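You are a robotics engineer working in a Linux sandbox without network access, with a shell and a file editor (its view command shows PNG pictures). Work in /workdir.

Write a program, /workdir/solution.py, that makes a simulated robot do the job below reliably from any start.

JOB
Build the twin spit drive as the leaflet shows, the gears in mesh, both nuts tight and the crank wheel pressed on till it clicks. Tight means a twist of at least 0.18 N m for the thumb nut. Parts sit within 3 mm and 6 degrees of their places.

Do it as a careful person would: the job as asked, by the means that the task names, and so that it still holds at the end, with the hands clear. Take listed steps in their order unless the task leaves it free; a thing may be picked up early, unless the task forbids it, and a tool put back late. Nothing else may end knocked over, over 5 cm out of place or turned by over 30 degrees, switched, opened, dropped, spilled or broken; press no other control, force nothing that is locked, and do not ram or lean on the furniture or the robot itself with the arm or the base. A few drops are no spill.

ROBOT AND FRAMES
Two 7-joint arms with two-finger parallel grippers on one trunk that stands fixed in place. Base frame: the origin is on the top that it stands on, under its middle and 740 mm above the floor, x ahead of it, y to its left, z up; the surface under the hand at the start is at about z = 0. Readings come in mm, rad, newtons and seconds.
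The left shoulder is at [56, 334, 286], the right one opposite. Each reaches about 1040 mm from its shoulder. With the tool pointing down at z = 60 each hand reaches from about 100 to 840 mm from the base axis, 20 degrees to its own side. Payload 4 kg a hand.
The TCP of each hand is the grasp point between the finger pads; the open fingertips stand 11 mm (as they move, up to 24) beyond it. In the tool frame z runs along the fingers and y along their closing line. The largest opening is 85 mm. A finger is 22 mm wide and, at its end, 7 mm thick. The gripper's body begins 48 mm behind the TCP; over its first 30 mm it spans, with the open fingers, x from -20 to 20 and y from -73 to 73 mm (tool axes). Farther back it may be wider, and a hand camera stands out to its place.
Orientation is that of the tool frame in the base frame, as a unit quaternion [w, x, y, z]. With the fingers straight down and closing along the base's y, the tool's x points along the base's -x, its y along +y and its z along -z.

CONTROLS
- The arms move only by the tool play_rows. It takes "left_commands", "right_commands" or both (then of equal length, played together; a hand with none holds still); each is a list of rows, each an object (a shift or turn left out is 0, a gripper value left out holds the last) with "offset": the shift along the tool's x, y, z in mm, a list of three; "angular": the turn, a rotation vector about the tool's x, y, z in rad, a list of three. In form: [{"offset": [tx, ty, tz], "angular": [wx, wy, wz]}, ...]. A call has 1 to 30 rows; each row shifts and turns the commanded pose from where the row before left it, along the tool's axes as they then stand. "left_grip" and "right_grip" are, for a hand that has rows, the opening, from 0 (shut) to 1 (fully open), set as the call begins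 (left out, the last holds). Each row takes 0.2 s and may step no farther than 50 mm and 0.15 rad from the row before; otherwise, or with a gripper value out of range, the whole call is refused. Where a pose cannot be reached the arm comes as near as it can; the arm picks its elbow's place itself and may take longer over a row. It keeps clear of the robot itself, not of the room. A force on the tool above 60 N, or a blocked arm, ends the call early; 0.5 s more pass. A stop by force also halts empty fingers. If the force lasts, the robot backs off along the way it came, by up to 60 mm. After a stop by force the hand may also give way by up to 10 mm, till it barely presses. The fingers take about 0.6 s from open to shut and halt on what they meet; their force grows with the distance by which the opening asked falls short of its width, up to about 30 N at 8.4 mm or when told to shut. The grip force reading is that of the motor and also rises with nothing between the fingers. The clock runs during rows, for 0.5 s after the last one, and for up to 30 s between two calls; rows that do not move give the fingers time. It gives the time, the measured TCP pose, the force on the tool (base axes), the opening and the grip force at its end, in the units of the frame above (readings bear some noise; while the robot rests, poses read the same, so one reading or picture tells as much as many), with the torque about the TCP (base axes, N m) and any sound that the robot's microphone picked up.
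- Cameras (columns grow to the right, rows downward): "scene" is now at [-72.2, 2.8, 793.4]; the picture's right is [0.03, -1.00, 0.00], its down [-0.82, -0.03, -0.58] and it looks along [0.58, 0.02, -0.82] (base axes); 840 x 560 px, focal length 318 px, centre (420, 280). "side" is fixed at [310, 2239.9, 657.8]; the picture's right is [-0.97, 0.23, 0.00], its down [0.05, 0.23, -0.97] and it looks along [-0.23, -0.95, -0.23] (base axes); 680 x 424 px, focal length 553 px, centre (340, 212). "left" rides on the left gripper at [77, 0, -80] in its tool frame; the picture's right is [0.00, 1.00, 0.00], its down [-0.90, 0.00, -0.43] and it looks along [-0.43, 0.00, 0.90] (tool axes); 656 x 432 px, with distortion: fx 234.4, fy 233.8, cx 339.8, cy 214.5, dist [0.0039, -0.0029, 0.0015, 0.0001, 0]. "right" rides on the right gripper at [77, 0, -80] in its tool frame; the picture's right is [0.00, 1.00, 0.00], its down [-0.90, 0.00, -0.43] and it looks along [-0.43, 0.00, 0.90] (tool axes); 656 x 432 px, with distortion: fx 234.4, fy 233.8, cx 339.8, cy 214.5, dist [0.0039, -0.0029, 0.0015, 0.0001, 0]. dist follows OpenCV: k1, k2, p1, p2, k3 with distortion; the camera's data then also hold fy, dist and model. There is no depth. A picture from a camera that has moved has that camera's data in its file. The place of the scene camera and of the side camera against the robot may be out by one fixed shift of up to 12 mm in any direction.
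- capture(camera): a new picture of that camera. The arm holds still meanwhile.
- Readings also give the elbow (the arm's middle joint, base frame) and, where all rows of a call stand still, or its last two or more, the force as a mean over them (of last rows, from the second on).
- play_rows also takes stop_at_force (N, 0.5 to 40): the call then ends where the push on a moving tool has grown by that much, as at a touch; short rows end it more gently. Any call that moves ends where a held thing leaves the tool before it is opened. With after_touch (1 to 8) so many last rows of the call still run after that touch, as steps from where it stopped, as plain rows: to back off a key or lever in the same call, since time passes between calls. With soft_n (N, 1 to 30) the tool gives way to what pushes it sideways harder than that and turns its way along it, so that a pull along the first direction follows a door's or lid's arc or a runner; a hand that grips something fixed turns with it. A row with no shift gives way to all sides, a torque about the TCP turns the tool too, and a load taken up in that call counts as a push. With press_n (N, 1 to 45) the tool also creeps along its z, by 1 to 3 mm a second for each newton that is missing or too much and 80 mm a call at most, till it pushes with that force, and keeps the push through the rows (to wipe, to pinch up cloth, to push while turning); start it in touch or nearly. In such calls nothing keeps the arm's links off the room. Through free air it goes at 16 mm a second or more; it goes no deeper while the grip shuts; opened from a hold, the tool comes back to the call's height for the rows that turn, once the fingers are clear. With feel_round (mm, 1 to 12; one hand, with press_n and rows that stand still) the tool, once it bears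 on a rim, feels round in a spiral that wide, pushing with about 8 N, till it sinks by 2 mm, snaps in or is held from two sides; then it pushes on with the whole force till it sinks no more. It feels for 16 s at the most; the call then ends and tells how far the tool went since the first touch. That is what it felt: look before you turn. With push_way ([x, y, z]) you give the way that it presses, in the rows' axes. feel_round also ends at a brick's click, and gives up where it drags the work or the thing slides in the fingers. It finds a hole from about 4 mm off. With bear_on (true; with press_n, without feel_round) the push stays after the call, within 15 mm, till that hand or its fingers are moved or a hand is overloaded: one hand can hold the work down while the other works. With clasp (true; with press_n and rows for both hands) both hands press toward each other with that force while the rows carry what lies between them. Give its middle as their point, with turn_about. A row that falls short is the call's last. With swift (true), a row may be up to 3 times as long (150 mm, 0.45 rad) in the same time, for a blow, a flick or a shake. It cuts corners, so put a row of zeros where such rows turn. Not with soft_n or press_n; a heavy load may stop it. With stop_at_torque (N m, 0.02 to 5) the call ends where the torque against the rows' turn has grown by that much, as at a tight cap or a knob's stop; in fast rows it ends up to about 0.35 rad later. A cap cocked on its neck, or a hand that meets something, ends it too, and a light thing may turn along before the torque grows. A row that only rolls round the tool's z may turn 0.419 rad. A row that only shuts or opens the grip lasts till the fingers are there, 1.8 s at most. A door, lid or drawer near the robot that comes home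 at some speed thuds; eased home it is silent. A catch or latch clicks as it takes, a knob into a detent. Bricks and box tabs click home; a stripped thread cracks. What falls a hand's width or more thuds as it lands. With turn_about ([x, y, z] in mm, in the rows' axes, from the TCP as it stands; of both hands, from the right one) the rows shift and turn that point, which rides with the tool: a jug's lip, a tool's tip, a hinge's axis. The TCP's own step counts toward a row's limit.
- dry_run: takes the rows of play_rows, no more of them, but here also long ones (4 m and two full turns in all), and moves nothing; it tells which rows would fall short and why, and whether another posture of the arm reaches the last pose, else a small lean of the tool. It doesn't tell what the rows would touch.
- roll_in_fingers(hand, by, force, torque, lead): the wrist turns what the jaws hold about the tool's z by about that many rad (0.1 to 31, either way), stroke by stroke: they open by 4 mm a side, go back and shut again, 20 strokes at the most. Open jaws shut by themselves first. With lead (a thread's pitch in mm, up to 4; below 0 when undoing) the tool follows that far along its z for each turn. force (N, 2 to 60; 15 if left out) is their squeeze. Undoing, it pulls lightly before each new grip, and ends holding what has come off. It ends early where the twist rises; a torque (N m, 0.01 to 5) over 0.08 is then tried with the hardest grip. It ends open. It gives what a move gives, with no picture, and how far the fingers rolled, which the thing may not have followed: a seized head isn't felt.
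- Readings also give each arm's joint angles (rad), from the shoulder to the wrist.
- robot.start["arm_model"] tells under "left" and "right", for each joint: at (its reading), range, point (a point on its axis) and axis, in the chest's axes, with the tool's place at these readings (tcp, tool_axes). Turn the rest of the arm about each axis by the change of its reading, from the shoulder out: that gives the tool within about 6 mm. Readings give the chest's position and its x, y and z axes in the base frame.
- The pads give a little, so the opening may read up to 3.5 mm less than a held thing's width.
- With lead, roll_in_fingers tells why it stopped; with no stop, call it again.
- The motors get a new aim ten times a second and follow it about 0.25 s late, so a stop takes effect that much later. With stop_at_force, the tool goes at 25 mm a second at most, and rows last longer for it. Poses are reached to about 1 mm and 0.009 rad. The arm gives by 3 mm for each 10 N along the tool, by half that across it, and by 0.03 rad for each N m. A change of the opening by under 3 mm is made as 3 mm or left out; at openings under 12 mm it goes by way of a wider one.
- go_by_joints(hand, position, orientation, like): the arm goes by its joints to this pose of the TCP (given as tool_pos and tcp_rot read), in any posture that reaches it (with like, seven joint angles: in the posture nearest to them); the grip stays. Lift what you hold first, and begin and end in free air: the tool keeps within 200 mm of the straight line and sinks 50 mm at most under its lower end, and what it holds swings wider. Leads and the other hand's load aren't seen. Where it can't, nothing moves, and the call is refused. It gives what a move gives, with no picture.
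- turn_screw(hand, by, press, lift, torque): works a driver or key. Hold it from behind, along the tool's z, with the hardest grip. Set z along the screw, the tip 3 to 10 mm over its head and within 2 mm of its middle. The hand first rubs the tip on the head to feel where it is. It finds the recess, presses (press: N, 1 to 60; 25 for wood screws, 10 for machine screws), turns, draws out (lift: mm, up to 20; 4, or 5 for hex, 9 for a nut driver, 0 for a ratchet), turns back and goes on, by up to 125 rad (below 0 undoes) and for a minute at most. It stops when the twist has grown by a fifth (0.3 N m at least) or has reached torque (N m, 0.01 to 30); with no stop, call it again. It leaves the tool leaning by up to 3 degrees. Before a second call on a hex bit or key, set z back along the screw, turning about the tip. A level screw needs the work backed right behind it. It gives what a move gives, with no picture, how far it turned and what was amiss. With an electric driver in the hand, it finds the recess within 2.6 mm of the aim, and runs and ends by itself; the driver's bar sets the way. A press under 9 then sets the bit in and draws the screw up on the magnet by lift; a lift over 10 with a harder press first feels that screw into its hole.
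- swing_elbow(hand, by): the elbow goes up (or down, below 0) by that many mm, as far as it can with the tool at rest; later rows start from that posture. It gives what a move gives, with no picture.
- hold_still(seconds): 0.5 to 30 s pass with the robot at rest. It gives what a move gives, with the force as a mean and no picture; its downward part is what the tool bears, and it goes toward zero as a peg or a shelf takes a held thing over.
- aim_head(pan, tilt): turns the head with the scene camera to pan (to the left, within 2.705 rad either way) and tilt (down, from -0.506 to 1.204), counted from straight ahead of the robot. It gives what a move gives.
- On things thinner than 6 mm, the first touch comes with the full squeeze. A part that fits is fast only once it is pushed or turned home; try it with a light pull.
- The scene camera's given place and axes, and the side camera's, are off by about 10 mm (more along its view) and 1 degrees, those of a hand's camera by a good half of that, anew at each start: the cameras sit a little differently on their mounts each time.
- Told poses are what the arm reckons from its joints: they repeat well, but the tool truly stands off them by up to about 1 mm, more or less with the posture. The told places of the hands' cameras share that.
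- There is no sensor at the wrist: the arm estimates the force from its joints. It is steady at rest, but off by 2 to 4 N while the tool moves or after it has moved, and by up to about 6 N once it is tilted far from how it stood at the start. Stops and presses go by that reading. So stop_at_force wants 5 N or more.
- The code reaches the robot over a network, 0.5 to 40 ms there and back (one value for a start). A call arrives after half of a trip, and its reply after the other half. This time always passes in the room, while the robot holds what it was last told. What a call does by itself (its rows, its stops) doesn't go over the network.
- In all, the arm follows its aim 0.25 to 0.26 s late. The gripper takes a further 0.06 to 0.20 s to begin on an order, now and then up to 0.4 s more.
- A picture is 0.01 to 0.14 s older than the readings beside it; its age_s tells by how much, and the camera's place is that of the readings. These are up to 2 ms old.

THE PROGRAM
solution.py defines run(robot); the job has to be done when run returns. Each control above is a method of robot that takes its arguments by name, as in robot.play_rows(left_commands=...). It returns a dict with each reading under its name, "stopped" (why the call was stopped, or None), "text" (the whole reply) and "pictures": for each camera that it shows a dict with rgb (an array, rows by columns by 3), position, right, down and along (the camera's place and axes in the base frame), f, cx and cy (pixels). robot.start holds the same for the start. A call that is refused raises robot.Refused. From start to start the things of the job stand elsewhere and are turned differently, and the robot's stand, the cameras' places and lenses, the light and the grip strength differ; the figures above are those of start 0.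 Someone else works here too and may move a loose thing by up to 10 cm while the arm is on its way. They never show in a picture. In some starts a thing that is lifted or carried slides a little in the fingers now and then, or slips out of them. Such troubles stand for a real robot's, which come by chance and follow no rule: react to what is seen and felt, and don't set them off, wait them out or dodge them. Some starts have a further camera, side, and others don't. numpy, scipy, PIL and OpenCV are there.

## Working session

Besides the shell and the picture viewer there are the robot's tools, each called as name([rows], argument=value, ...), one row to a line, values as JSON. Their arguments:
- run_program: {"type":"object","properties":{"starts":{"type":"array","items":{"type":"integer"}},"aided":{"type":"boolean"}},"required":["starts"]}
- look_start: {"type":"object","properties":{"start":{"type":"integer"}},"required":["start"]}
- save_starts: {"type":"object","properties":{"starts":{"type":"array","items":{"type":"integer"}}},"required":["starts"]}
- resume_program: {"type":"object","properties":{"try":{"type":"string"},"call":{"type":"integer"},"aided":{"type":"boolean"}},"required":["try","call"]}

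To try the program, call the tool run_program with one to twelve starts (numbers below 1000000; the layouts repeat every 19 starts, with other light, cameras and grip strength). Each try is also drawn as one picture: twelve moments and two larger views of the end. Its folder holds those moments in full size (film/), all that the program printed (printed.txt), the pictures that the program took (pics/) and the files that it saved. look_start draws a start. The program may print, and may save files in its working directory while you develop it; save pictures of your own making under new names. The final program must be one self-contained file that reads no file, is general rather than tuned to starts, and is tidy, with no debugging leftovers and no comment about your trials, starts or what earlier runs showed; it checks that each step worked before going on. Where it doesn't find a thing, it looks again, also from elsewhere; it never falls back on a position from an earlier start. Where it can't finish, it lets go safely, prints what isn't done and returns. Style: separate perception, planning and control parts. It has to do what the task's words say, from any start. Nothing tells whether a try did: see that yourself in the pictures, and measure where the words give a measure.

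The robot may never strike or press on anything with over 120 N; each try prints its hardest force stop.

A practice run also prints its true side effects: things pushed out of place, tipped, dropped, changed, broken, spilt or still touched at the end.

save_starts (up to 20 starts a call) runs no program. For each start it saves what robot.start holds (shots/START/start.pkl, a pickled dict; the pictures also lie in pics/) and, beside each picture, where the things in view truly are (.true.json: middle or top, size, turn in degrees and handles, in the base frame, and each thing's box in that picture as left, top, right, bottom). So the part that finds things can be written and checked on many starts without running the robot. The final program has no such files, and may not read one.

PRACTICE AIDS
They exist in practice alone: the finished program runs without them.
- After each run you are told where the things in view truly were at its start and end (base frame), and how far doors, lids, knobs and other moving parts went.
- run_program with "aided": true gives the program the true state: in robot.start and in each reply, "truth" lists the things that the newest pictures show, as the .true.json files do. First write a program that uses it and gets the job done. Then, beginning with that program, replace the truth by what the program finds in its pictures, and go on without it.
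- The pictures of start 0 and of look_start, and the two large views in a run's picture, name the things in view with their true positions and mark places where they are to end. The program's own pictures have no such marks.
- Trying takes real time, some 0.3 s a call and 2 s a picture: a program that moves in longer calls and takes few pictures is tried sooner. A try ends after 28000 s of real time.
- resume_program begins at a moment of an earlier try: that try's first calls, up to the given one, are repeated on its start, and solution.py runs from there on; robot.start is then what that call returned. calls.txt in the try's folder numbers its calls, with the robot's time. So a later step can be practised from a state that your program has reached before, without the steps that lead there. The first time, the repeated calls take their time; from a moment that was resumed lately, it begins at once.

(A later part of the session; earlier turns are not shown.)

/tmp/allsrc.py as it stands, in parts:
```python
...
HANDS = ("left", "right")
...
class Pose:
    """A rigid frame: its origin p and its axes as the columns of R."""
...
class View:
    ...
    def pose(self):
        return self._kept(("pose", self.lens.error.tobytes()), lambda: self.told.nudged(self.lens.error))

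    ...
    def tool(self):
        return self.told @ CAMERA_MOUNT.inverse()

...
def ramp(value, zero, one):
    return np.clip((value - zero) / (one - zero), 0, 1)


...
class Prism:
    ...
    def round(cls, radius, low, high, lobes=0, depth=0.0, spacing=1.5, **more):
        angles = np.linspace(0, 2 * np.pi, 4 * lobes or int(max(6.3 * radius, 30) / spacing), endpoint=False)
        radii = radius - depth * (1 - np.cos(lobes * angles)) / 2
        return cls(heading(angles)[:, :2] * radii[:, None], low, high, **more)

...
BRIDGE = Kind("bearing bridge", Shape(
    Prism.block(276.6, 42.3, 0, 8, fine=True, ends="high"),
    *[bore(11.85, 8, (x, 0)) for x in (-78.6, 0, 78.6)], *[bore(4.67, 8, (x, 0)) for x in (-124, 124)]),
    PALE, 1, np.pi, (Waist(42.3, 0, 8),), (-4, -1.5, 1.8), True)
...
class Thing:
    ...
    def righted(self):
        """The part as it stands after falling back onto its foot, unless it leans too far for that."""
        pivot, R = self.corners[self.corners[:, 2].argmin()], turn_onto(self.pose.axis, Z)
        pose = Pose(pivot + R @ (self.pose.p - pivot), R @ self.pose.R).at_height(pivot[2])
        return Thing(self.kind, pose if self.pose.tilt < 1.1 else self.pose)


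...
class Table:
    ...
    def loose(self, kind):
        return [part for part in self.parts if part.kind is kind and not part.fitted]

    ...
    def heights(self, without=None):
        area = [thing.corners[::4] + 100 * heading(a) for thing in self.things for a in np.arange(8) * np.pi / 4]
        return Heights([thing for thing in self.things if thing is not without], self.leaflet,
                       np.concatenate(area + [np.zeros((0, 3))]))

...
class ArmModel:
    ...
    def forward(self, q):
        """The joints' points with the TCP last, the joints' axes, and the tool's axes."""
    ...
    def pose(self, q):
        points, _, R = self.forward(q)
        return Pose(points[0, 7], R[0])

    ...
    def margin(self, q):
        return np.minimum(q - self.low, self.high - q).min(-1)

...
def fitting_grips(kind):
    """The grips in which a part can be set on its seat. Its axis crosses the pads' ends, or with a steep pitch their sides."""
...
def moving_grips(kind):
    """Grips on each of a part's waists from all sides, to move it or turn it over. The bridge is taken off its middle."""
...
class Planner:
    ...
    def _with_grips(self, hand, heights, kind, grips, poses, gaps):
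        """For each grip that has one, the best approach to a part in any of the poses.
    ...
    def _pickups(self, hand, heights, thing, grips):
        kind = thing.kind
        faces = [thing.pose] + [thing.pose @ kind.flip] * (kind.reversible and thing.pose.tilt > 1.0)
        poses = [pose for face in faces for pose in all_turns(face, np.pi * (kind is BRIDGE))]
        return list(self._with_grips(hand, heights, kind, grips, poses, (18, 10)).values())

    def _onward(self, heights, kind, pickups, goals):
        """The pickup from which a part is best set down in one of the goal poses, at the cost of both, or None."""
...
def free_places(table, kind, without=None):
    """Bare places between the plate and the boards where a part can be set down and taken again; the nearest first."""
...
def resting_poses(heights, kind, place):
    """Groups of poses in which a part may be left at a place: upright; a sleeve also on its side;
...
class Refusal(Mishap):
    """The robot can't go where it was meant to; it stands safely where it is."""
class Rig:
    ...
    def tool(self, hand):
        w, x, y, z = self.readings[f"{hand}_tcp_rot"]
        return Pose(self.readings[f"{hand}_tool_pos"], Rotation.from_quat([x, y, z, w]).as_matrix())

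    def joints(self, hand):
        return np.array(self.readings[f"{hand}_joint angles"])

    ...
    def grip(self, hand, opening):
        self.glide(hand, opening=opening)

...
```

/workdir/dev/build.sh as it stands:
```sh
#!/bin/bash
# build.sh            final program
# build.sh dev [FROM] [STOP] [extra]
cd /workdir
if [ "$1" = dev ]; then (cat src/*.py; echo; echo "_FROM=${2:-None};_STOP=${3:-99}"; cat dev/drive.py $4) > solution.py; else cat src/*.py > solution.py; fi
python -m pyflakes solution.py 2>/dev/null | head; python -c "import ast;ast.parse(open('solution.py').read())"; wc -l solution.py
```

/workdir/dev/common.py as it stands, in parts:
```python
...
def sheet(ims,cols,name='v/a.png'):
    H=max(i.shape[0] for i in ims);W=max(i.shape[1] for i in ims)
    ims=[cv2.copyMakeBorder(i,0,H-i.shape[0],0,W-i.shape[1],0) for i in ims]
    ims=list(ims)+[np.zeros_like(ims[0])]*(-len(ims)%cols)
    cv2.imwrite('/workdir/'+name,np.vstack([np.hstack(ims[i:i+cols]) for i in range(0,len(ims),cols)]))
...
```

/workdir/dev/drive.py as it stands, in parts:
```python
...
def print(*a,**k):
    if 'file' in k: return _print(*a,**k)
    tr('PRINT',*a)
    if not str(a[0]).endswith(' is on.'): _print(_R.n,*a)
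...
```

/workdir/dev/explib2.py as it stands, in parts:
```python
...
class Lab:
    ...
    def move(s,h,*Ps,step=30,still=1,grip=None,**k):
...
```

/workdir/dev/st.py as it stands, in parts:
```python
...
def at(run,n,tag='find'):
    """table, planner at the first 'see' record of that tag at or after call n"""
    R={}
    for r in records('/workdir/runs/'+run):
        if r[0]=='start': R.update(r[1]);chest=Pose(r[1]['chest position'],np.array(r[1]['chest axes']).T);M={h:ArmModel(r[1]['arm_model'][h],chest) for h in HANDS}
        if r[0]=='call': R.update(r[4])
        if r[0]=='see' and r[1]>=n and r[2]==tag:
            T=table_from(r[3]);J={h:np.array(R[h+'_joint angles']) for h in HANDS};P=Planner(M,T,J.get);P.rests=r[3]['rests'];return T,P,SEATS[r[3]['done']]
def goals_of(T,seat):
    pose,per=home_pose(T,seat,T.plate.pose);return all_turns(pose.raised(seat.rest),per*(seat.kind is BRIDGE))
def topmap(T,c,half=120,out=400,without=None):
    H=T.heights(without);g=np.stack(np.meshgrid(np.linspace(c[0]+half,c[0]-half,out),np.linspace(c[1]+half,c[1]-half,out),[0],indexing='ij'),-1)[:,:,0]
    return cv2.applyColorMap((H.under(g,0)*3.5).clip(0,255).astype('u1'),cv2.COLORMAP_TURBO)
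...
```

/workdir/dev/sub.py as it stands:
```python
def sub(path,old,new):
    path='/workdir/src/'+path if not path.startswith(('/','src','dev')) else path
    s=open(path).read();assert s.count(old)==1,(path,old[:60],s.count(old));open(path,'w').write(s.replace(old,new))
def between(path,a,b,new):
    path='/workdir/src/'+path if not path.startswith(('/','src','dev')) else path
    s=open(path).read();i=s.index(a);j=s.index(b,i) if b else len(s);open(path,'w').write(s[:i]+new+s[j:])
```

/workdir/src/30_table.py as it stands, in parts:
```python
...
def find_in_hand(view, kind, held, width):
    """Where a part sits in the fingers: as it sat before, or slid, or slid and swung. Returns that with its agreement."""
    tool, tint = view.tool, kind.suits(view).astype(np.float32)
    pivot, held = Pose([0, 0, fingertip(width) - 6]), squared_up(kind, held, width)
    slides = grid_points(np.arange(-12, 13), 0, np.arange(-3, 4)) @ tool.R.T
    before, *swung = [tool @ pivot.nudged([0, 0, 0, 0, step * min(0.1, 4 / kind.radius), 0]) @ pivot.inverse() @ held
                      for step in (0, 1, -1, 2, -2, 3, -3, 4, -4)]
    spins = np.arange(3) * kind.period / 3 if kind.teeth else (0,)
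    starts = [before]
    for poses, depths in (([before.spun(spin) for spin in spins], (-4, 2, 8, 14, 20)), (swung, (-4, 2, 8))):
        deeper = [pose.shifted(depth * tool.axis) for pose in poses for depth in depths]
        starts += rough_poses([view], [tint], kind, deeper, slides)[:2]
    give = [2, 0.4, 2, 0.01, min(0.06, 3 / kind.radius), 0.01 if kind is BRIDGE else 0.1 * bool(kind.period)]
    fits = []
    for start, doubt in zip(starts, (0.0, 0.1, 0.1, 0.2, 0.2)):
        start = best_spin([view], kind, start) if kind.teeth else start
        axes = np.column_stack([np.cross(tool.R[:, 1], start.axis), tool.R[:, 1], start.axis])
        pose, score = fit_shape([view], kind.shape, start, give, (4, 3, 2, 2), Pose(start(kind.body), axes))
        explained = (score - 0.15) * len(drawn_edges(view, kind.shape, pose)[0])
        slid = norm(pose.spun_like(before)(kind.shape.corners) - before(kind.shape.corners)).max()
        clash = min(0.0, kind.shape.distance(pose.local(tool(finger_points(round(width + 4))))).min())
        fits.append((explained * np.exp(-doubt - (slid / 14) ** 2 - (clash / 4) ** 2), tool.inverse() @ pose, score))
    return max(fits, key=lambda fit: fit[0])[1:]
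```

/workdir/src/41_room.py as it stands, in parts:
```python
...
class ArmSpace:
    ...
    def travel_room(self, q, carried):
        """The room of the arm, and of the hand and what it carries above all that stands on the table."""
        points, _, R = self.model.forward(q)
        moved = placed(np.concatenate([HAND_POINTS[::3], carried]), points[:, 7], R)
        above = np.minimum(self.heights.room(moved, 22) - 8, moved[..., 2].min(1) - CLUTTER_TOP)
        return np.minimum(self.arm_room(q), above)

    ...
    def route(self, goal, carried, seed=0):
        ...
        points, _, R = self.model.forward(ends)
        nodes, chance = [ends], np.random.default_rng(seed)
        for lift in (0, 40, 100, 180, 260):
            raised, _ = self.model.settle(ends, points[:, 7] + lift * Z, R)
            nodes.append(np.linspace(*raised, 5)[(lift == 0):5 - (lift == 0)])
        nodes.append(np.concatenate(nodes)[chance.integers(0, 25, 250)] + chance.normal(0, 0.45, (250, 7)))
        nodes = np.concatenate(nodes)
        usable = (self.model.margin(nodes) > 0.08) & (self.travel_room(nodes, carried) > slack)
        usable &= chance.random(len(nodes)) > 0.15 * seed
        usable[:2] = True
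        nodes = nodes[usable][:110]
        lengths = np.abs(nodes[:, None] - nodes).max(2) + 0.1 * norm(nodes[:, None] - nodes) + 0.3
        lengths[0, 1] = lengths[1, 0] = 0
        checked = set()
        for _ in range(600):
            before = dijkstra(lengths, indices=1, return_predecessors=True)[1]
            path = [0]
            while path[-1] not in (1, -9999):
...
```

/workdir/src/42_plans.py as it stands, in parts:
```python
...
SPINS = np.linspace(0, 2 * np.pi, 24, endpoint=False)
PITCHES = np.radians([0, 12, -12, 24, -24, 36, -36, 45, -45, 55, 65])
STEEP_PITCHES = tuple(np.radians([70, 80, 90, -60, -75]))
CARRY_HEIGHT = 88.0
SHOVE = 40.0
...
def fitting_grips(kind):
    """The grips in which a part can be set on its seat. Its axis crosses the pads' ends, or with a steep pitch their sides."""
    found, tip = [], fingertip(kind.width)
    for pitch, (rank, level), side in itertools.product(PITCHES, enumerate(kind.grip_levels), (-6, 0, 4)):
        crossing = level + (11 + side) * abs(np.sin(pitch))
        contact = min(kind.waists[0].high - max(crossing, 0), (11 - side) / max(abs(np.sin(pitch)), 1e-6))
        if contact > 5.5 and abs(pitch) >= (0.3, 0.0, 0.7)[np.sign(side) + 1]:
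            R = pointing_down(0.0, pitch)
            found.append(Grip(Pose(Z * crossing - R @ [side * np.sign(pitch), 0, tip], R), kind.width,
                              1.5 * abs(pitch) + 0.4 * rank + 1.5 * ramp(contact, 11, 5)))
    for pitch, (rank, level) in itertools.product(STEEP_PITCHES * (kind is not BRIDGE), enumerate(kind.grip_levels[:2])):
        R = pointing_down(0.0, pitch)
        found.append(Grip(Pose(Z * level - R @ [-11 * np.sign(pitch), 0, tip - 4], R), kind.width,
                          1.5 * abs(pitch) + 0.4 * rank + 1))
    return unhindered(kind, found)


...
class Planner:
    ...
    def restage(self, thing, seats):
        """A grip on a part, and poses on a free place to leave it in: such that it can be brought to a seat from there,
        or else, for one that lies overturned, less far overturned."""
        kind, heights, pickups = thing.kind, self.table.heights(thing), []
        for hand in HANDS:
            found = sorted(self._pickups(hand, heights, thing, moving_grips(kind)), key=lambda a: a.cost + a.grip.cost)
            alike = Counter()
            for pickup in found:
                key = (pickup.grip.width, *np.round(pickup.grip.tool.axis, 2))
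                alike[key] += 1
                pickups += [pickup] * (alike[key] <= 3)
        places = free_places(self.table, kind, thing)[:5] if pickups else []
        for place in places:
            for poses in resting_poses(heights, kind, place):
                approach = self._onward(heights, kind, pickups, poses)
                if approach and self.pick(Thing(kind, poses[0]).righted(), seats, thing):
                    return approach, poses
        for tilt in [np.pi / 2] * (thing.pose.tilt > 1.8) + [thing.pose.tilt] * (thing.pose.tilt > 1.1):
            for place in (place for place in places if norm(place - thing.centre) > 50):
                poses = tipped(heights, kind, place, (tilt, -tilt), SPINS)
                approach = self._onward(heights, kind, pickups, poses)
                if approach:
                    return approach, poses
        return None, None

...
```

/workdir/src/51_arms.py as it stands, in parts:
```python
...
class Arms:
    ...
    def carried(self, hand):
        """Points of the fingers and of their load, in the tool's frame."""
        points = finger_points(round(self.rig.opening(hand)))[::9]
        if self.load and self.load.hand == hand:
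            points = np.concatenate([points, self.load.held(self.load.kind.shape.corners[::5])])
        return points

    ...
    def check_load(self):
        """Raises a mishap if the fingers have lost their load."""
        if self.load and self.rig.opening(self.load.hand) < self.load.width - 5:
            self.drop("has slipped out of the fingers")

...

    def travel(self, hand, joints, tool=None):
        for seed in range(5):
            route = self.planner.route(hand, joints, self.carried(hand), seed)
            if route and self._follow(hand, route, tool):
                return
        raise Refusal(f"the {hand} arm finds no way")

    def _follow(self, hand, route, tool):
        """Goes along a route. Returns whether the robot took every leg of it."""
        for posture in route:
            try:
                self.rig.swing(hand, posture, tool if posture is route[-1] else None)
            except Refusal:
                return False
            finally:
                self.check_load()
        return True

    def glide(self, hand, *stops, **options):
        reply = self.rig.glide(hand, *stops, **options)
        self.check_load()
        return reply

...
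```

```bash
cd /workdir/dev && cat st.py && awk '$1>=224&&$1<=300' ../runs/018_start58/trace.txt | cut -c1-190 | grep -v "capture" | grep -E "plan|PRINT|follow"
```

```text
from logs import *
K2={k.name:k for k in KINDS.values()}
def table_from(st):
    T=Table();th=[Thing(K2[n],Pose(p,R),f) for n,p,R,f in st['things']];T.plate,T.boards,T.parts=th[0],th[1:3],th[3:];T.leaflet=Pose(*st['leaflet']);return T
def at(run,n,tag='find'):
    """table, planner at the first 'see' record of that tag at or after call n"""
    R={}
    for r in records('/workdir/runs/'+run):
        if r[0]=='start': R.update(r[1]);chest=Pose(r[1]['chest position'],np.array(r[1]['chest axes']).T);M={h:ArmModel(r[1]['arm_model'][h],chest) for h in HANDS}
        if r[0]=='call': R.update(r[4])
        if r[0]=='see' and r[1]>=n and r[2]==tag:
            T=table_from(r[3]);J={h:np.array(R[h+'_joint angles']) for h in HANDS};P=Planner(M,T,J.get);P.rests=r[3]['rests'];return T,P,SEATS[r[3]['done']]
def goals_of(T,seat):
    pose,per=home_pose(T,seat,T.plate.pose);return all_turns(pose.raised(seat.rest),per*(seat.kind is BRIDGE))
def topmap(T,c,half=120,out=400,without=None):
    H=T.heights(without);g=np.stack(np.meshgrid(np.linspace(c[0]+half,c[0]-half,out),np.linspace(c[1]+half,c[1]-half,out),[0],indexing='ij'),-1)[:,:,0]
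    return cv2.applyColorMap((H.under(g,0)*3.5).clip(0,255).astype('u1'),cv2.COLORMAP_TURBO)
if __name__=='__main__':
    T,P,seat=at(sys.argv[1],int(sys.argv[2]),*sys.argv[3:]);k=seat.kind
    for th in T.loose(k):
        print(k.name,th.pose.p,np.degrees(th.pose.tilt));H=T.heights(th);t=time.time()
        for h in HANDS:
            ups=P._pickups(h,H,th,moving_grips(k));print(h,len(ups),sorted({(a.grip.width,round(np.degrees(a.grip.pitch))) for a in ups}))
        a,poses=P.restage(th,goals_of(T,seat));print(a and (a.hand,a.cost,np.degrees(np.pi-a.tool.tilt),poses[0].p,np.degrees(poses[0].tilt)),time.time()-t)
    sheet([topmap(T,th.centre) for th in T.loose(k)],2)
224 follow spacer sleeve [451.55 296.32   8.84] t90.0 y-89.9 L0.48
224 plan pick spacer sleeve None  1s
224 plan pick spacer sleeve left [482.91 295.13  28.26] tilt25 open36 c16.7 pitch65 1s
224 plan restage spacer sleeve [451.55 296.32   8.84] t90.0 y-89.9 left [464.04 297.91  28.5 ] tilt5 open36 c2.1 w18.0 pitch90 to [451.71 295.13   8.85] t90.0 y0.0 9s
227 follow spacer sleeve [451.52 296.51   8.83] t90.0 y-89.6 L0.51
229 follow spacer sleeve [451.33 296.61   8.83] t90.0 y-90.0 L0.55
233 plan place left [464.09 295.12  28.2 ] tilt0 open30 c0.6
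240 follow spacer sleeve [452.07 297.96   8.85] t90.0 y-90.3 L0.50
240 plan pick spacer sleeve None  1s
240 plan pick spacer sleeve left [482.91 295.13  28.26] tilt25 open36 c16.7 pitch65 1s
240 plan restage spacer sleeve [452.07 297.96   8.85] t90.0 y-90.3 left [464.57 296.72  28.53] tilt3 open36 c2.0 w18.0 pitch90 to [451.71 295.13   8.85] t90.0 y0.0 9s
243 follow spacer sleeve [452.05 297.63   8.85] t90.0 y-90.0 L0.50
245 follow spacer sleeve [451.84 297.87   8.85] t90.0 y-90.1 L0.55
249 plan place left [463.98 295.23  27.11] tilt0 open30 c0.6
256 follow spacer sleeve [451.58 294.77   8.85] t90.0 y-90.2 L0.45
256 plan pick spacer sleeve None  1s
256 plan pick spacer sleeve left [482.91 295.13  28.26] tilt25 open36 c16.7 pitch65 1s
256 plan restage spacer sleeve [451.58 294.77   8.85] t90.0 y-90.2 left [464.08 293.94  28.55] tilt2 open36 c1.9 w18.0 pitch90 to [451.71 295.13   8.85] t90.0 y0.0 10s
259 follow spacer sleeve [451.71 294.38   8.85] t90.0 y-89.8 L0.46
261 follow spacer sleeve [451.74 294.69   8.85] t90.0 y-90.1 L0.54
265 plan place left [463.71 295.13  29.42] tilt0 open30 c0.6
272 follow spacer sleeve [452.35 295.52   8.85] t90.0 y-89.8 L0.48
272 PRINT Trying again: no grip was found that brings the spacer sleeve to its place.
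272 plan pick spacer sleeve left [483.55 295.14  28.25] tilt25 open36 c16.8 pitch65 1s
276 follow spacer sleeve [454.63 295.73   8.83] t90.0 y-89.9 L0.51
278 follow spacer sleeve [455.44 295.8    8.85] t90.0 y-89.8 L0.56
282 plan place left [612.93 221.44  46.95] tilt64 open25 c7.9
291 PRINT The spacer sleeve is on.
291 plan pick bearing bridge left [713.93 444.74  40.03] tilt12 open60 c5.9 pitch12 0s
295 follow bearing bridge [717.06 448.73  22.3 ] t0.0 y44.3 L0.50
297 follow bearing bridge [716.4  447.36  22.3 ] t0.0 y44.4 L0.41
```

```bash
cd /workdir/dev && cat > q1.py <<'EOF'
from st import *
T,P,seat=at('018_start58',256,'follow');k=seat.kind
th=T.loose(k)[0];print(th.pose.p,th.pose.axis);H=T.heights(th);goals=goals_of(T,seat)
for h in HANDS:
    ups=P._pickups(h,H,th,fitting_grips(k));print(h,'fit',[(round(np.degrees(a.grip.pitch)),round(a.cost,1),round(np.degrees(np.pi-a.tool.tilt))) for a in ups])
    sd=P._with_grips(h,H,k,fitting_grips(k),goals,(12,7));print(h,'seat',sorted([(round(np.degrees(a.grip.pitch)),round(a.cost,1)) for a in sd.values()]))
    ups=P._pickups(h,H,th,moving_grips(k));print(h,'mov',sorted({(round(np.degrees(a.grip.tool.tilt)),round(np.degrees(np.pi-a.tool.tilt))) for a in ups}))
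places=free_places(T,k,th);print(np.array(places))
pick=[]
for h in HANDS: pick+=P._pickups(h,H,th,moving_grips(k))
for pl in places[:6]:
    for poses in resting_poses(H,k,pl):
        a=P._onward(H,k,pick,poses);b=a and P.pick(Thing(k,poses[0]).righted(),goals,th)
        print(pl,poses[0].axis,a and round(a.cost,1),b and round(b.cost,1))
sheet([topmap(T,th.centre,300)],1)
EOF
OMP_NUM_THREADS=1 OPENBLAS_NUM_THREADS=1 python q1.py
```

```text
[451.581 294.766   8.849] [ 1.    -0.003  0.   ]
left fit [(45, np.float64(11.1), 45), (45, np.float64(10.2), 45), (55, np.float64(6.0), 35), (55, np.float64(5.7), 35), (55, np.float64(5.9), 35), (55, np.float64(5.5), 35), (65, np.float64(4.0), 25), (65, np.float64(4.0), 25), (65, np.float64(3.9), 25), (90, np.float64(0.8), 2), (90, np.float64(0.8), 2)]
left seat [(0, np.float64(3.0)), (0, np.float64(3.0)), (0, np.float64(3.1)), (12, np.float64(2.4)), (12, np.float64(2.5)), (12, np.float64(2.6)), (12, np.float64(3.2)), (12, np.float64(3.2)), (12, np.float64(3.3)), (24, np.float64(2.8)), (24, np.float64(2.8)), (24, np.float64(3.2)), (24, np.float64(3.2)), (24, np.float64(3.2)), (24, np.float64(3.3)), (24, np.float64(3.3)), (24, np.float64(4.0)), (24, np.float64(4.1)), (24, np.float64(6.3)), (24, np.float64(7.0)), (24, np.float64(7.2)), (36, np.float64(3.5)), (36, np.float64(3.5)), (36, np.float64(3.6)), (36, np.float64(3.8)), (36, np.float64(3.8)), (36, np.float64(6.6)), (36, np.float64(6.8)), (36, np.float64(6.9)), (36, np.float64(10.1)), (36, np.float64(10.2)), (45, np.float64(4.3)), (45, np.float64(4.3)), (45, np.float64(4.7)), (45, np.float64(4.7)), (45, np.float64(7.2)), (45, np.float64(8.4)), (45, np.float64(10.3)), (55, np.float64(6.9)), (65, np.float64(9.1))]
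left mov [(45, 45), (60, 30), (75, 15), (90, 2), (105, 15), (120, 30), (135, 45)]
right fit []
right seat [(24, np.float64(3.8)), (24, np.float64(3.8)), (24, np.float64(4.0)), (24, np.float64(4.1)), (24, np.float64(4.2)), (24, np.float64(4.4)), (24, np.float64(4.4)), (24, np.float64(5.0)), (24, np.float64(5.0)), (24, np.float64(7.2)), (36, np.float64(4.0)), (36, np.float64(4.0)), (36, np.float64(4.5)), (36, np.float64(4.9)), (36, np.float64(5.0)), (36, np.float64(7.5)), (45, np.float64(4.2)), (45, np.float64(4.2)), (45, np.float64(5.1)), (45, np.float64(5.1)), (55, np.float64(4.6)), (65, np.float64(5.1))]
right mov [(60, 30), (75, 15), (90, 17), (105, 15), (120, 30)]
[[ 464.21   295.131    0.   ]
 [ 524.21    95.131    0.   ]
 [ 584.21   115.131    0.   ]
 [ 524.21   315.131    0.   ]
 [ 464.21    75.131    0.   ]
 [ 644.21   135.131    0.   ]
 [ 574.21    55.131    0.   ]
 [ 514.21    35.131    0.   ]
 [ 384.21    45.131   10.   ]
 [ 314.21   125.131    0.   ]
 [ 704.21   195.131    0.   ]
 [ 384.21   -24.869   10.   ]
 [ 264.21    75.131    0.   ]
 [ 324.21   -54.869   10.   ]
 [ 284.21  -114.869   10.   ]
 [ 214.21   -74.869   10.   ]
 [ 584.21   325.131    0.   ]
 [ 424.21   -84.869   10.   ]
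 [ 284.21    -4.869   10.   ]
 [ 774.21   405.131   10.   ]
 [ 344.21  -134.869   10.   ]
 [ 414.21   255.131    0.   ]
 [ 664.21   245.131    0.   ]
 [ 564.21   385.131    0.   ]
 [ 684.21   315.131   10.   ]
 [ 224.21     5.131    0.   ]
 [ 844.21   395.131   10.   ]
 [ 814.21   455.131   10.   ]
 [ 314.21  -194.869   10.   ]]
[464.21  295.131   0.   ] [0. 0. 1.] None None
[464.21  295.131   0.   ] [1. 0. 0.] 1.9 15.5
[464.21  295.131   0.   ] [0.707 0.707 0.   ] 2.1 11.2
[464.21  295.131   0.   ] [0. 1. 0.] 2.3 None
[464.21  295.131   0.   ] [-0.707  0.707  0.   ] 3.0 None
[524.21   95.131   0.   ] [0. 0. 1.] None None
[524.21   95.131   0.   ] [1. 0. 0.] 3.1 9.9
[524.21   95.131   0.   ] [0.707 0.707 0.   ] 3.2 10.1
[524.21   95.131   0.   ] [0. 1. 0.] 3.3 10.6
[524.21   95.131   0.   ] [-0.707  0.707  0.   ] 3.1 10.8
[584.21  115.131   0.   ] [0. 0. 1.] 9.3 4.5
[584.21  115.131   0.   ] [1. 0. 0.] 3.6 10.0
[584.21  115.131   0.   ] [0.707 0.707 0.   ] 3.6 9.9
[584.21  115.131   0.   ] [0. 1. 0.] 3.8 10.8
[584.21  115.131   0.   ] [-0.707  0.707  0.   ] 3.6 None
[524.21  315.131   0.   ] [0. 0. 1.] None None
[524.21  315.131   0.   ] [1. 0. 0.] 2.4 16.6
[524.21  315.131   0.   ] [0.707 0.707 0.   ] 2.5 10.4
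[524.21  315.131   0.   ] [0. 1. 0.] 2.7 None
[524.21  315.131   0.   ] [-0.707  0.707  0.   ] 2.6 None
[464.21   75.131   0.   ] [0. 0. 1.] None None
[464.21   75.131   0.   ] [1. 0. 0.] 2.8 9.8
[464.21   75.131   0.   ] [0.707 0.707 0.   ] 3.0 10.0
[464.21   75.131   0.   ] [0. 1. 0.] 3.0 10.5
[464.21   75.131   0.   ] [-0.707  0.707  0.   ] 2.8 10.5
[644.21  135.131   0.   ] [0. 0. 1.] 9.6 5.1
[644.21  135.131   0.   ] [1. 0. 0.] 4.7 10.1
[644.21  135.131   0.   ] [0.707 0.707 0.   ] 4.7 10.5
[644.21  135.131   0.   ] [0. 1. 0.] 4.9 None
[644.21  135.131   0.   ] [-0.707  0.707  0.   ] 4.7 None
```

```bash
cd /workdir/dev && cat h0.py h1.py p1.py; ls cases | head -30; ls cases | wc -l
```

```text
from see import *
# collects the in-hand cases of aided runs
for d in sys.argv[1:]:
    f='/tmp/sv/h_'+os.path.basename(d)
    if os.path.exists(f): continue
    out=[]
    for n,tag,v,T,x in replay(d):
        if tag=='inhand':
            t=[t for t in v.truth if t['name']==x[0]]
            if not t: continue
            t=min(t,key=lambda t:norm(v.tool.p-t['centre']))
            w=copy.copy(v);w._cache={};w.lens=copy.deepcopy(v.lens);w.truth=None
            out.append((n,w,x[0],x[1],x[2],t['centre'],t['tilt']))
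    pickle.dump(out,open(f,'wb'));print(d,len(out))
from logs import *
# chained in-hand regression; '0' = keep the pose from the pick
rows=[];t0=time.time();keep='0' in sys.argv;sel=[a for a in sys.argv[1:] if a!='0']
for f in sorted(glob.glob('/tmp/sv/h_*')):
    prev=None
    for n,v,name,h0,h1,c,tilt in pickle.load(open(f,'rb')):
        k=KINDS[name];v.told=v.told.rigid();first=prev is None or norm(prev-h0[0])>1e-6;prev=h1[0]
        if sel and not name.startswith(tuple(sel)): continue
        if first: held=Pose(*h0).rigid()
        a=0
        if not keep: held,a=find_in_hand(v,k,held,min((w.width for w in k.waists),key=lambda w:abs(w-v.opening)))
        p=v.tool@held;C=p(k.shape.corners);mid=p(Z*k.height/2);e=mid-c
        if k is CRANK: e=e*0
        dt=np.degrees(p.tilt)-tilt
        if k.reversible: dt=min(dt,180-np.degrees(p.tilt)-tilt,key=abs)
        e=e@v.tool.R;rows.append((name,*e,dt))
        if abs(dt)>3.5 or norm(e)>3.2: print(f[10:],n,'*'*int(first),name[:6],'tool err',e.round(1),'tilt',round(np.degrees(p.tilt)),tilt,'a %.2f'%a,'pitch',round(np.degrees(np.arcsin(held.R[0,2]))))
for name in sorted({r[0] for r in rows}):
    E=np.array([r[1:] for r in rows if r[0]==name]);print(name,len(E),'median',np.median(E,0).round(1),'sd',E.std(0).round(1))
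print(round(time.time()-t0))
from logs import *
def models_of(s):
    st=pickle.load(open(f'/workdir/shots/{s}/start.pkl','rb'))
    chest=Pose(st['chest position'],np.array(st['chest axes']).T)
    return st,{h:ArmModel(st['arm_model'][h],chest) for h in HANDS}
def table_of(s):
    pp,lf,bs=pickle.load(open(f'/tmp/sv/b{s}','rb'))
    T=Table();T.plate=Thing(PLATE,pp);T.leaflet=lf;T.boards=[Thing(KINDS[n],p) for n,p in bs]
    T.parts=[Thing(KINDS[n],p) for n,p in pickle.load(open(f'/tmp/sv/p{s}','rb'))];return T
if __name__=='__main__':
  for s in map(int,sys.argv[1:]):
    st,M=models_of(s);T=table_of(s);J={h:np.array(st[h+'_joint angles']) for h in HANDS}
    P=Planner(M,T,J.get);out=[];t0=time.time();tt=0
    def go(h,q,carried):
        global tt
        o=other(h);n=''
        for hh,qq,c in((o,P.rest(o),finger_points(85)[::9]),(h,q,carried)):
            if np.abs(J[hh]-qq).max()<.01: continue
            r=P.route(hh,qq,c,0)
            if r is None: n+='X'
            else:
                n+=str(len(r));tt+=np.abs(np.diff([J[hh]]+r,axis=0)).max(1).sum()/.35
            J[hh]=qq
        return n
    for seat in SEATS:
        k=seat.kind;home,per=home_pose(T,seat,T.plate.pose);home=home.raised(seat.rest)
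        th=T.loose(k)[0];a=P.pick(th,all_turns(home,per if k is BRIDGE else 0))
        for _ in range(2):
            if a is None:
                r,poses=P.restage(th,all_turns(home,per if k is BRIDGE else 0))
                if r: out.append(f'RESTAGE {r.hand[0]}{r.cost:.0f} lean{np.degrees(poses[0].tilt):.0f} '+go(r.hand,r.joints,finger_points(round(r.opening))[::9]));th.pose=Thing(k,poses[0]).righted().pose;a=P.pick(th,all_turns(home,per if k is BRIDGE else 0))
        if a is None: out.append(k.name[:5]+f' NONE({np.degrees(th.pose.tilt):.0f}) free{len(free_places(T,k,th))}');th.fitted=True;th.pose=home;continue
        face=th.pose if (a.tool.inverse()@th.pose).axis@a.grip.tool.R[2]>0 else th.pose@k.flip
        held=a.tool.inverse()@face
        n=go(a.hand,a.joints,finger_points(round(a.opening))[::9]);T.parts.remove(th)
        b=P.place(Load(k,held,a),held,all_turns(home,per))
        if b: n+='/'+go(a.hand,b.joints,np.concatenate([finger_points(round(k.width))[::9],held(k.shape.corners[::5])]))
        th.fitted=True;th.pose=home;T.parts.append(th);x=''
        if k is NUT:
            tools=[Pose(home(Z*(4+fingertip(k.width))),pointing_down(y)) for y in SPINS]
            c=P.touch(tools,41,th);p,R=stacked(tools);H=T.heights()
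            x=f" T{c.hand[0]}{c.cost:.1f} room{H.room(placed(HAND_POINTS,p,R),10).min():.0f}" if c else ' NOTOUCH'
            th.pose=home.raised(-8)
        pi=np.degrees(np.arccos(min(1,-held.R[2,2])));ti=np.degrees(np.pi-a.tool.tilt)
        out.append(f"{k.name[:3]} {a.hand[0]}{a.cost:.0f}"+(f" p{pi:.0f}t{ti:.0f}" if pi+ti>1 else '')+(' '+n if 'X' in n else '')+('' if b else ' NOPLACE')+x)
    print(s,round(time.time()-t0),'s tr',round(tt),'|'.join(out),flush=True)
016_start39_0076_spi
016_start39_0280_cra
016_start39_0284_cra
016_start39_0290_cra
016_start39_0292_cra
016_start39_0306_cra
016_start39_0311_cra
016_start43_0174_spa
016_start43_0240_spa
016_start43_0245_spa
016_start43_0258_spa
016_start43_0266_spa
016_start50_0146_spa
016_start50_0148_spa
016_start50_0154_spa
016_start50_0160_spa
016_start50_0166_spa
017_start38_0046_dri
017_start38_0065_dri
017_start38_0118_spi
017_start38_0137_spi
017_start38_0207_idl
017_start38_0242_idl
017_start38_0309_spa
017_start38_0330_spa
017_start38_0335_spa
017_start38_0341_spa
017_start38_0345_spa
017_start38_0350_spa
017_start38_0355_spa
131
```

```bash
cd /workdir/dev && export OMP_NUM_THREADS=1 OPENBLAS_NUM_THREADS=1 && ls /tmp/sv/h_* && (timeout 560 python h0.py ../runs/018_start75 ../runs/018_start64 ../runs/018_start70 ../runs/018_start60 & timeout 560 python h0.py ../runs/018_start58 ../runs/018_start68 ../runs/018_start72; wait); ls /tmp/sv/h_*
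```

```text
/tmp/sv/h_013_start21
/tmp/sv/h_013_start25
/tmp/sv/h_014_start4
/tmp/sv/h_014_start8
/tmp/sv/h_015_start16
/tmp/sv/h_015_start9
/tmp/sv/h_016_start39
/tmp/sv/h_016_start43
/tmp/sv/h_016_start50
/tmp/sv/h_016_start55
/tmp/sv/h_017_start38
/tmp/sv/h_017_start48
../runs/018_start58 51
../runs/018_start68 46
../runs/018_start72 33
../runs/018_start75 47
../runs/018_start64 33
../runs/018_start70 35
../runs/018_start60 33
/tmp/sv/h_013_start21
/tmp/sv/h_013_start25
/tmp/sv/h_014_start4
/tmp/sv/h_014_start8
/tmp/sv/h_015_start16
/tmp/sv/h_015_start9
/tmp/sv/h_016_start39
/tmp/sv/h_016_start43
/tmp/sv/h_016_start50
/tmp/sv/h_016_start55
/tmp/sv/h_017_start38
/tmp/sv/h_017_start48
/tmp/sv/h_018_start58
/tmp/sv/h_018_start60
/tmp/sv/h_018_start64
/tmp/sv/h_018_start68
/tmp/sv/h_018_start70
/tmp/sv/h_018_start72
/tmp/sv/h_018_start75
```

```bash
cd /workdir/dev && export OMP_NUM_THREADS=1 OPENBLAS_NUM_THREADS=1 && timeout 570 python h1.py spacer > /tmp/h1_before.txt & 
cd /workdir/dev && export OMP_NUM_THREADS=1 OPENBLAS_NUM_THREADS=1 && sleep 8 && python - <<'EOF'
from sub import *
sub('30_table.py','''    give = [2, 0.4, 2, 0.01, min(0.06, 3 / kind.radius), 0.01 if kind is BRIDGE else 0.1 * bool(kind.period)]
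    fits = []
    for start, doubt in zip(starts, (0.0, 0.1, 0.1, 0.2, 0.2)):
''','''    fits, loose = [], min(0.06, 3 / kind.radius)
    for start, doubt, swing in zip(starts, (0.0, 0.1, 0.1, 0.2, 0.2), (0.006, 0.006, 0.006, loose, loose)):
        give = [2, 0.4, 2, 0.01, swing, 0.01 if kind is BRIDGE else 0.1 * bool(kind.period)]
''')
EOF
timeout 560 python h1.py spacer > /tmp/h1_after.txt; wait; cat /tmp/h1_before.txt; echo; cat /tmp/h1_after.txt
```

```text
017_start38 301 * spacer tool err [ 1.4  1.  -1.6] tilt 94 90 a 0.88 pitch -49
017_start38 371 * spacer tool err [ 1.9  0.1 -0.8] tilt 86 90 a 0.72 pitch 41
017_start38 376  spacer tool err [ 1.3 -0.6  0.2] tilt 0 175 a 0.92 pitch 40
018_start75 136 * spacer tool err [ 2.4  1.1 -1.7] tilt 94 90 a 0.89 pitch -49
018_start75 141  spacer tool err [-2.6  0.   2.9] tilt 0 175 a 0.94 pitch -50
018_start75 149  spacer tool err [-1.8  0.5  3.8] tilt 0 175 a 0.91 pitch -50
018_start75 151  spacer tool err [-2.6  0.2  3.5] tilt 0 175 a 0.92 pitch -50
018_start75 162  spacer tool err [-2.7  1.5  7. ] tilt 90 100 a 0.83 pitch -50
018_start75 202  spacer tool err [-1.8 -0.9  3.5] tilt 6 179 a 0.88 pitch -52
018_start75 204  spacer tool err [-3.5 -0.2  4.8] tilt 0 173 a 0.87 pitch -52
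018_start75 212  spacer tool err [-2.8 -0.1  4.4] tilt 0 174 a 0.89 pitch -52
018_start75 214  spacer tool err [-2.9  0.1  4.3] tilt 0 174 a 0.91 pitch -52
018_start75 227  spacer tool err [-0.6  1.7  4.7] tilt 89 100 a 0.65 pitch -51
spacer sleeve 169 median [0.4 0.  0.4 0.2] sd [1.  0.6 1.3 1.8]
26

018_start75 120  spacer tool err [-2.2  0.2  0.8] tilt 6 1 a 0.76 pitch 30
018_start75 122  spacer tool err [-2.6 -0.5  0.4] tilt 6 1 a 0.71 pitch 30
018_start75 139  spacer tool err [-2.2 -0.3  2.9] tilt 1 176 a 0.96 pitch -50
018_start75 141  spacer tool err [-2.7  0.   3. ] tilt 0 175 a 0.94 pitch -50
018_start75 149  spacer tool err [-1.8  0.5  3.8] tilt 0 175 a 0.91 pitch -50
018_start75 151  spacer tool err [-2.6  0.2  3.4] tilt 0 175 a 0.92 pitch -50
018_start75 162  spacer tool err [-1.9  1.5  5.8] tilt 90 100 a 0.80 pitch -50
018_start75 202  spacer tool err [-2.3 -0.9  4.2] tilt 6 179 a 0.89 pitch -52
018_start75 204  spacer tool err [-3.7 -0.2  5. ] tilt 0 173 a 0.88 pitch -52
018_start75 212  spacer tool err [-2.8 -0.1  4.5] tilt 0 174 a 0.89 pitch -52
018_start75 214  spacer tool err [-2.9  0.1  4.3] tilt 0 174 a 0.91 pitch -52
018_start75 227  spacer tool err [-0.5  1.7  4.5] tilt 90 100 a 0.64 pitch -52
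spacer sleeve 169 median [0.3 0.1 0.4 0.1] sd [1.  0.6 1.2 1.7]
25
```

```bash
cd /workdir/dev && export OMP_NUM_THREADS=1 OPENBLAS_NUM_THREADS=1 && python - <<'EOF'
from sub import *
sub('30_table.py','''    fits, loose = [], min(0.06, 3 / kind.radius)
    for start, doubt, swing in zip(starts, (0.0, 0.1, 0.1, 0.2, 0.2), (0.006, 0.006, 0.006, loose, loose)):
        give = [2, 0.4, 2, 0.01, swing, 0.01 if kind is BRIDGE else 0.1 * bool(kind.period)]
''','''    give = [2, 0.4, 2, 0.01, min(0.06, 3 / kind.radius), 0.01 if kind is BRIDGE else 0.1 * bool(kind.period)]
    fits = []
    for start, doubt in zip(starts, (0.0, 0.1, 0.1, 0.2, 0.2)):
''')
sub('42_plans.py','''PITCHES = np.radians([0, 12, -12, 24, -24, 36, -36, 45, -45, 55, 65])
STEEP_PITCHES = tuple(np.radians([70, 80, 90, -60, -75]))
''','''PITCHES = np.radians([0, 12, -12, 24, -24, 36, -36, 45, 55, 65])
STEEP_PITCHES = tuple(np.radians([70, 80, 90]))
''')
sub('42_plans.py','''    """The grips in which a part can be set on its seat. Its axis crosses the pads' ends, or with a steep pitch their sides."""
''','''    """The grips in which a part can be set on its seat. Its axis crosses the pads' ends, or with a steep pitch their sides.
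    A pitch that lowers the camera costs more, since the camera judges distances badly from there."""
''')
sub('42_plans.py','''1.5 * abs(pitch) + 0.4 * rank + 1.5 * ramp(contact, 11, 5)))''','''1.5 * abs(pitch) + 4 * ramp(pitch, -0.3, -0.7) + 0.4 * rank + 1.5 * ramp(contact, 11, 5)))''')
sub('42_plans.py','''Pose(Z * level - R @ [-11 * np.sign(pitch), 0, tip - 4], R), kind.width,
                          1.5 * abs(pitch) + 0.4 * rank + 1))''','''Pose(Z * level - R @ [-11, 0, tip - 4], R), kind.width, 1.5 * pitch + 0.4 * rank + 1))''')
between('42_plans.py','''        for place in places:
            for poses in resting_poses(heights, kind, place):
                approach = self._onward(heights, kind, pickups, poses)
''','''        for tilt in [np.pi / 2]''','''        moves = [(self._onward(heights, kind, pickups, poses), poses)
                 for place in places for poses in resting_poses(heights, kind, place)]
        moves = [(0.5 * approach.cost + 4 * poses[0].tilt, approach, poses) for approach, poses in moves if approach]
        least, best = np.inf, None
        for cost, approach, poses in sorted(moves, key=lambda move: move[0]):
            onward = cost + 4 < least and self.pick(Thing(kind, poses[0]).righted(), seats, thing)
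            if onward and cost + onward.cost < least:
                least, best = cost + onward.cost, (approach, poses)
        if best:
            return best
''')
between('51_arms.py','''    def travel(self, hand, joints, tool=None):''','''    def glide(self''','''    def travel(self, hand, joints, tool=None):
        """Goes to a posture by a planned route, or by another if the robot refuses that."""
        for seed in range(5):
            route = self.planner.route(hand, joints, self.carried(hand), seed)
            if route and all(self._swing(hand, posture, tool if posture is route[-1] else None) for posture in route):
                return
        raise Refusal(f"the {hand} arm finds no way")

    def _swing(self, hand, joints, tool, halvings=2):
        """Goes along one leg of a route, in shorter pieces if the robot refuses it whole. Returns whether it got there."""
        try:
            self.rig.swing(hand, joints, tool)
        except Refusal:
            middle = (self.rig.joints(hand) + joints) / 2
            return halvings and self._swing(hand, middle, None, halvings - 1) and self._swing(hand, joints, tool, halvings - 1)
        finally:
            self.check_load()
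        return True

''')
sub('41_room.py','''        usable &= chance.random(len(nodes)) > 0.15 * seed
''','''        points, _, R = self.model.forward(nodes)
        usable &= (points[:, 7, 2] < points[:2, 7, 2].max() + 300) & (np.arccos(-R[:, 2, 2]) < np.arccos(-R[:2, 2, 2].max()) + 0.5)
        usable &= chance.random(len(nodes)) > 0.15 * seed
''')
EOF
grep -n "def ramp" -A4 ../src/*.py; cat r1.py r2.py | head -60
```

```text
../src/20_camera.py:178:def ramp(value, zero, one):
../src/20_camera.py-179-    return np.clip((value - zero) / (one - zero), 0, 1)
../src/20_camera.py-180-
../src/20_camera.py-181-
../src/20_camera.py-182-def name_colours(rgb, wood):
from logs import *
rows=[]
for d in sorted(glob.glob('../runs/01[3-9]*')+glob.glob('../runs/0[2-9]*')):
    R={}
    if not os.path.exists(d+'/log.pkl'): continue
    n=0
    for r in records(d):
        if r[0]=='start': R.update(r[1]);chest=Pose(r[1]['chest position'],np.array(r[1]['chest axes']).T);am=r[1]['arm_model']
        if r[0]=='see' and r[2]=='inhand': R['held']=(r[4],r[6])
        if r[0]=='refused' and r[1]=='go_by_joints':
            h=r[2]['hand'];rows.append(dict(d=d[8:],n=n,h=h,q0=np.array(R[h+'_joint angles']),q1=np.array(r[2]['like']),qo=np.array(R[other(h)+'_joint angles']),ok=False,why=r[3],am=am,held=R.get('held'),F=R.get(h+'_finger_force'),chest=chest,w=R[h+'_grip_width']))
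        if r[0]=='call':
            n=r[1]
            if r[2]=='go_by_joints':
                h=r[3]['hand'];rows.append(dict(d=d[8:],n=n,h=h,q0=np.array(R[h+'_joint angles']),q1=np.array(r[3]['like']),qo=np.array(R[other(h)+'_joint angles']),ok=True,got=np.array(r[4][h+'_joint angles']),dt=r[4]['clock']-R['clock'],am=am,held=R.get('held'),F=R.get(h+'_finger_force'),chest=chest,w=R[h+'_grip_width']))
            R.update({k:v for k,v in r[4].items() if k!='pictures'})
pickle.dump(rows,open('/tmp/moves.pkl','wb'));print(len(rows),sum(not r['ok'] for r in rows),{r.get('why') for r in rows})
from logs import *
rows=pickle.load(open('/tmp/moves.pkl','rb'));seen=set();np.set_printoptions(precision=2)
for r in rows:
    if r['ok']: continue
    key=(r['d'],tuple(r['q1'].round(1)))
    if key in seen: continue
    seen.add(key);M=ArmModel(r['am'][r['h']],r['chest']);P,_,R=M.forward(np.array([r['q0'],r['q1']]))
    print(r['d'][:3],r['d'][9:],r['n'],r['h'][0],'q1',r['q1'],'dq',np.abs(r['q1']-r['q0']).max().round(2),'tcp',P[0,7].round(),P[1,7].round(),'tilt',np.degrees(np.arccos(-R[:,2,2])).round(),'m',M.margin(r['q1']).round(2))
print(M.low,M.high)
```

```bash
cd /workdir/dev && export OMP_NUM_THREADS=1 OPENBLAS_NUM_THREADS=1 && python - <<'EOF'
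from sub import *
between('41_room.py','''        nodes.append(np.concatenate(nodes)[chance''','''        usable[:2] = True''','''        nodes.append(np.concatenate(nodes)[chance.integers(0, 25, 400)] + chance.normal(0, 0.45, (400, 7)))
        nodes = np.concatenate(nodes)
        points, _, R = self.model.forward(nodes)
        levels, tilts = points[:, 7, 2], np.arccos(np.clip(-R[:, 2, 2], -1, 1))
        usable = (self.model.margin(nodes) > 0.08) & (self.travel_room(nodes, carried) > slack)
        usable &= (levels < levels[:2].max() + 300) & (tilts < tilts[:2].max() + 0.6) & (chance.random(len(nodes)) > 0.15 * seed)
''')
EOF
(timeout 570 python p1.py 0 1 3 5 21 25 26 27 > /tmp/p1a.txt & timeout 570 python p1.py 28 29 30 31 32 34 36 37 > /tmp/p1b.txt; wait); cat /tmp/p1a.txt /tmp/p1b.txt
```

```text
0 59 s tr 77 dri r2|spi r1|spi r1|idl r3|idl r4 p12t12|spa l4|RESTAGE l3 lean90 1|spa r9 p55t35|bea l4|thu l2 p0t12 Tl0.4 room64|thu l3 Tr1.3 room64|cra l4 p24t1
1 65 s tr 69 dri l2|spi l2|spi l3 p12t12|idl l2|idl l3|spa l6 p12t12|RESTAGE l8 lean90 1|spa l12 p55t35|bea l6 p12t12|thu l6 p12t12 Tl0.3 room64|thu l7 p24t24 Tl1.6 room64|cra l9 p36t36
3 38 s tr 96 dri l3 p12t12|spi l4 p12t4|spi l3 p12t12|idl r5 p0t24|idl l8 p12t12|spa r5 p12t12|spa r3|bea r4|thu r4 p12t12 Tr1.6 room64|thu r5 p12t15 Tr0.6 room64|cra r5 p24t24
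5 64 s tr 118 dri l3 p12t12|spi l6 p36t23|spi l2|idl l3|idl l6 p24t24|spa r9 p24t24|RESTAGE r3 lean90 1|spa l10 p55t35|bea r4|thu r2 Tr0.6 room64|thu r4 p12t12 Tl1.0 room64|cra r3
21 30 s tr 68 dri r2|spi l3 p0t16|spi r3 p0t16|idl r3|idl r3|spa l5 p12t12|spa l3|bea l2|thu l2 Tl0.4 room64|thu l6 p24t17 Tl0.8 room64|cra l2
25 27 s tr 56 dri r2|spi r2|spi r3 p12t12|idl r5 p24t2|idl r3|spa l4|spa l3|bea l2|thu l2 Tl0.4 room64|thu l4 p12t28 Tl0.5 room64|cra l2
26 22 s tr 78 dri r2|spi r2|spi r1|idl r2|idl r2|spa r3|spa r14 p65t27|bea l4|thu l2 Tl0.7 room64|thu l4 p12t12 Tr0.9 room64|cra l2
27 27 s tr 64 dri r2|spi r1|spi r3 p12t4|idl r7 p36t11|idl r3|spa l4|spa l4|bea l4|thu l2 Tl0.3 room64|thu l3 Tl1.0 room64|cra l2
28 29 s tr 91 dri r2|spi r2|spi r2|idl r3|idl r3|spa r5 p24t24|spa l6|bea r5 p12t12|thu r5 p24t24 Tr0.9 room24|thu l8 p36t6 Tr1.6 room64|cra l4
29 66 s tr 96 dri r2|spi l4|spi l1|idl l3|idl l2|RESTAGE l4 lean90 1|spa r10 p55t35|spa l5|bea l3|thu l4 p12t12 Tl1.0 room64|thu l6 p24t13 Tl0.6 room34|cra l5 p24t24
30 61 s tr 75 dri l2|spi l1|spi l1|idl l2|idl l4 p24t2|spa l4|RESTAGE l3 lean90 1|spa r10 p45t45|bea l3|thu l2 Tl0.2 room44|thu l4 p12t12 Tl0.9 room64|cra l3
31 46 s tr 107 dri l2|spi l2|spi l4 p24t24|idl l3|idl l7 p24t9|spa r18 p55t36|spa r6 p12t12|bea r4|RESTAGE r11 lean23 2|thu r4 Tr0.7 room64|thu r5 p12t12 Tl0.8 room64|cra r3
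32 36 s tr 65 dri l4 p12t12|spi l3 p12t12|spi l6 p24t18|idl l3|idl r5 p0t22|spa r4 p12t12|spa r6 p12t12|bea r3|thu r2 Tr0.2 room63|thu r2 Tr0.2 room64|cra r3
34 35 s tr 69 dri r3 p0t2|spi r4|spi r4 p12t3|idl r4|idl r5 p12t12|spa l4|spa l3|bea l3|thu l3 Tl1.7 room64|thu l6 p36t9 Tr1.0 room64|cra l2
36 39 s tr 70 dri l2|spi l1|spi l2|idl l2|idl l2|spa l6 p24t24|spa l4 p12t12|bea l4 p12t12|thu l5 p24t24 Tl1.0 room64|RESTAGE l11 lean23 1|thu l4 Tl0.2 room64|cra l10 p45t29
37 27 s tr 78 dri r2|spi r2|spi r3 p0t16|idl r3|idl r3|spa r5 p24t24|spa l12 p55t36|bea l5|thu l5 p12t12 Tr1.6 room64|thu l6 p36t11 Tl0.9 room64|cra l4
```

```bash
cd /workdir && dev/build.sh dev
```

```text
2576 solution.py
```

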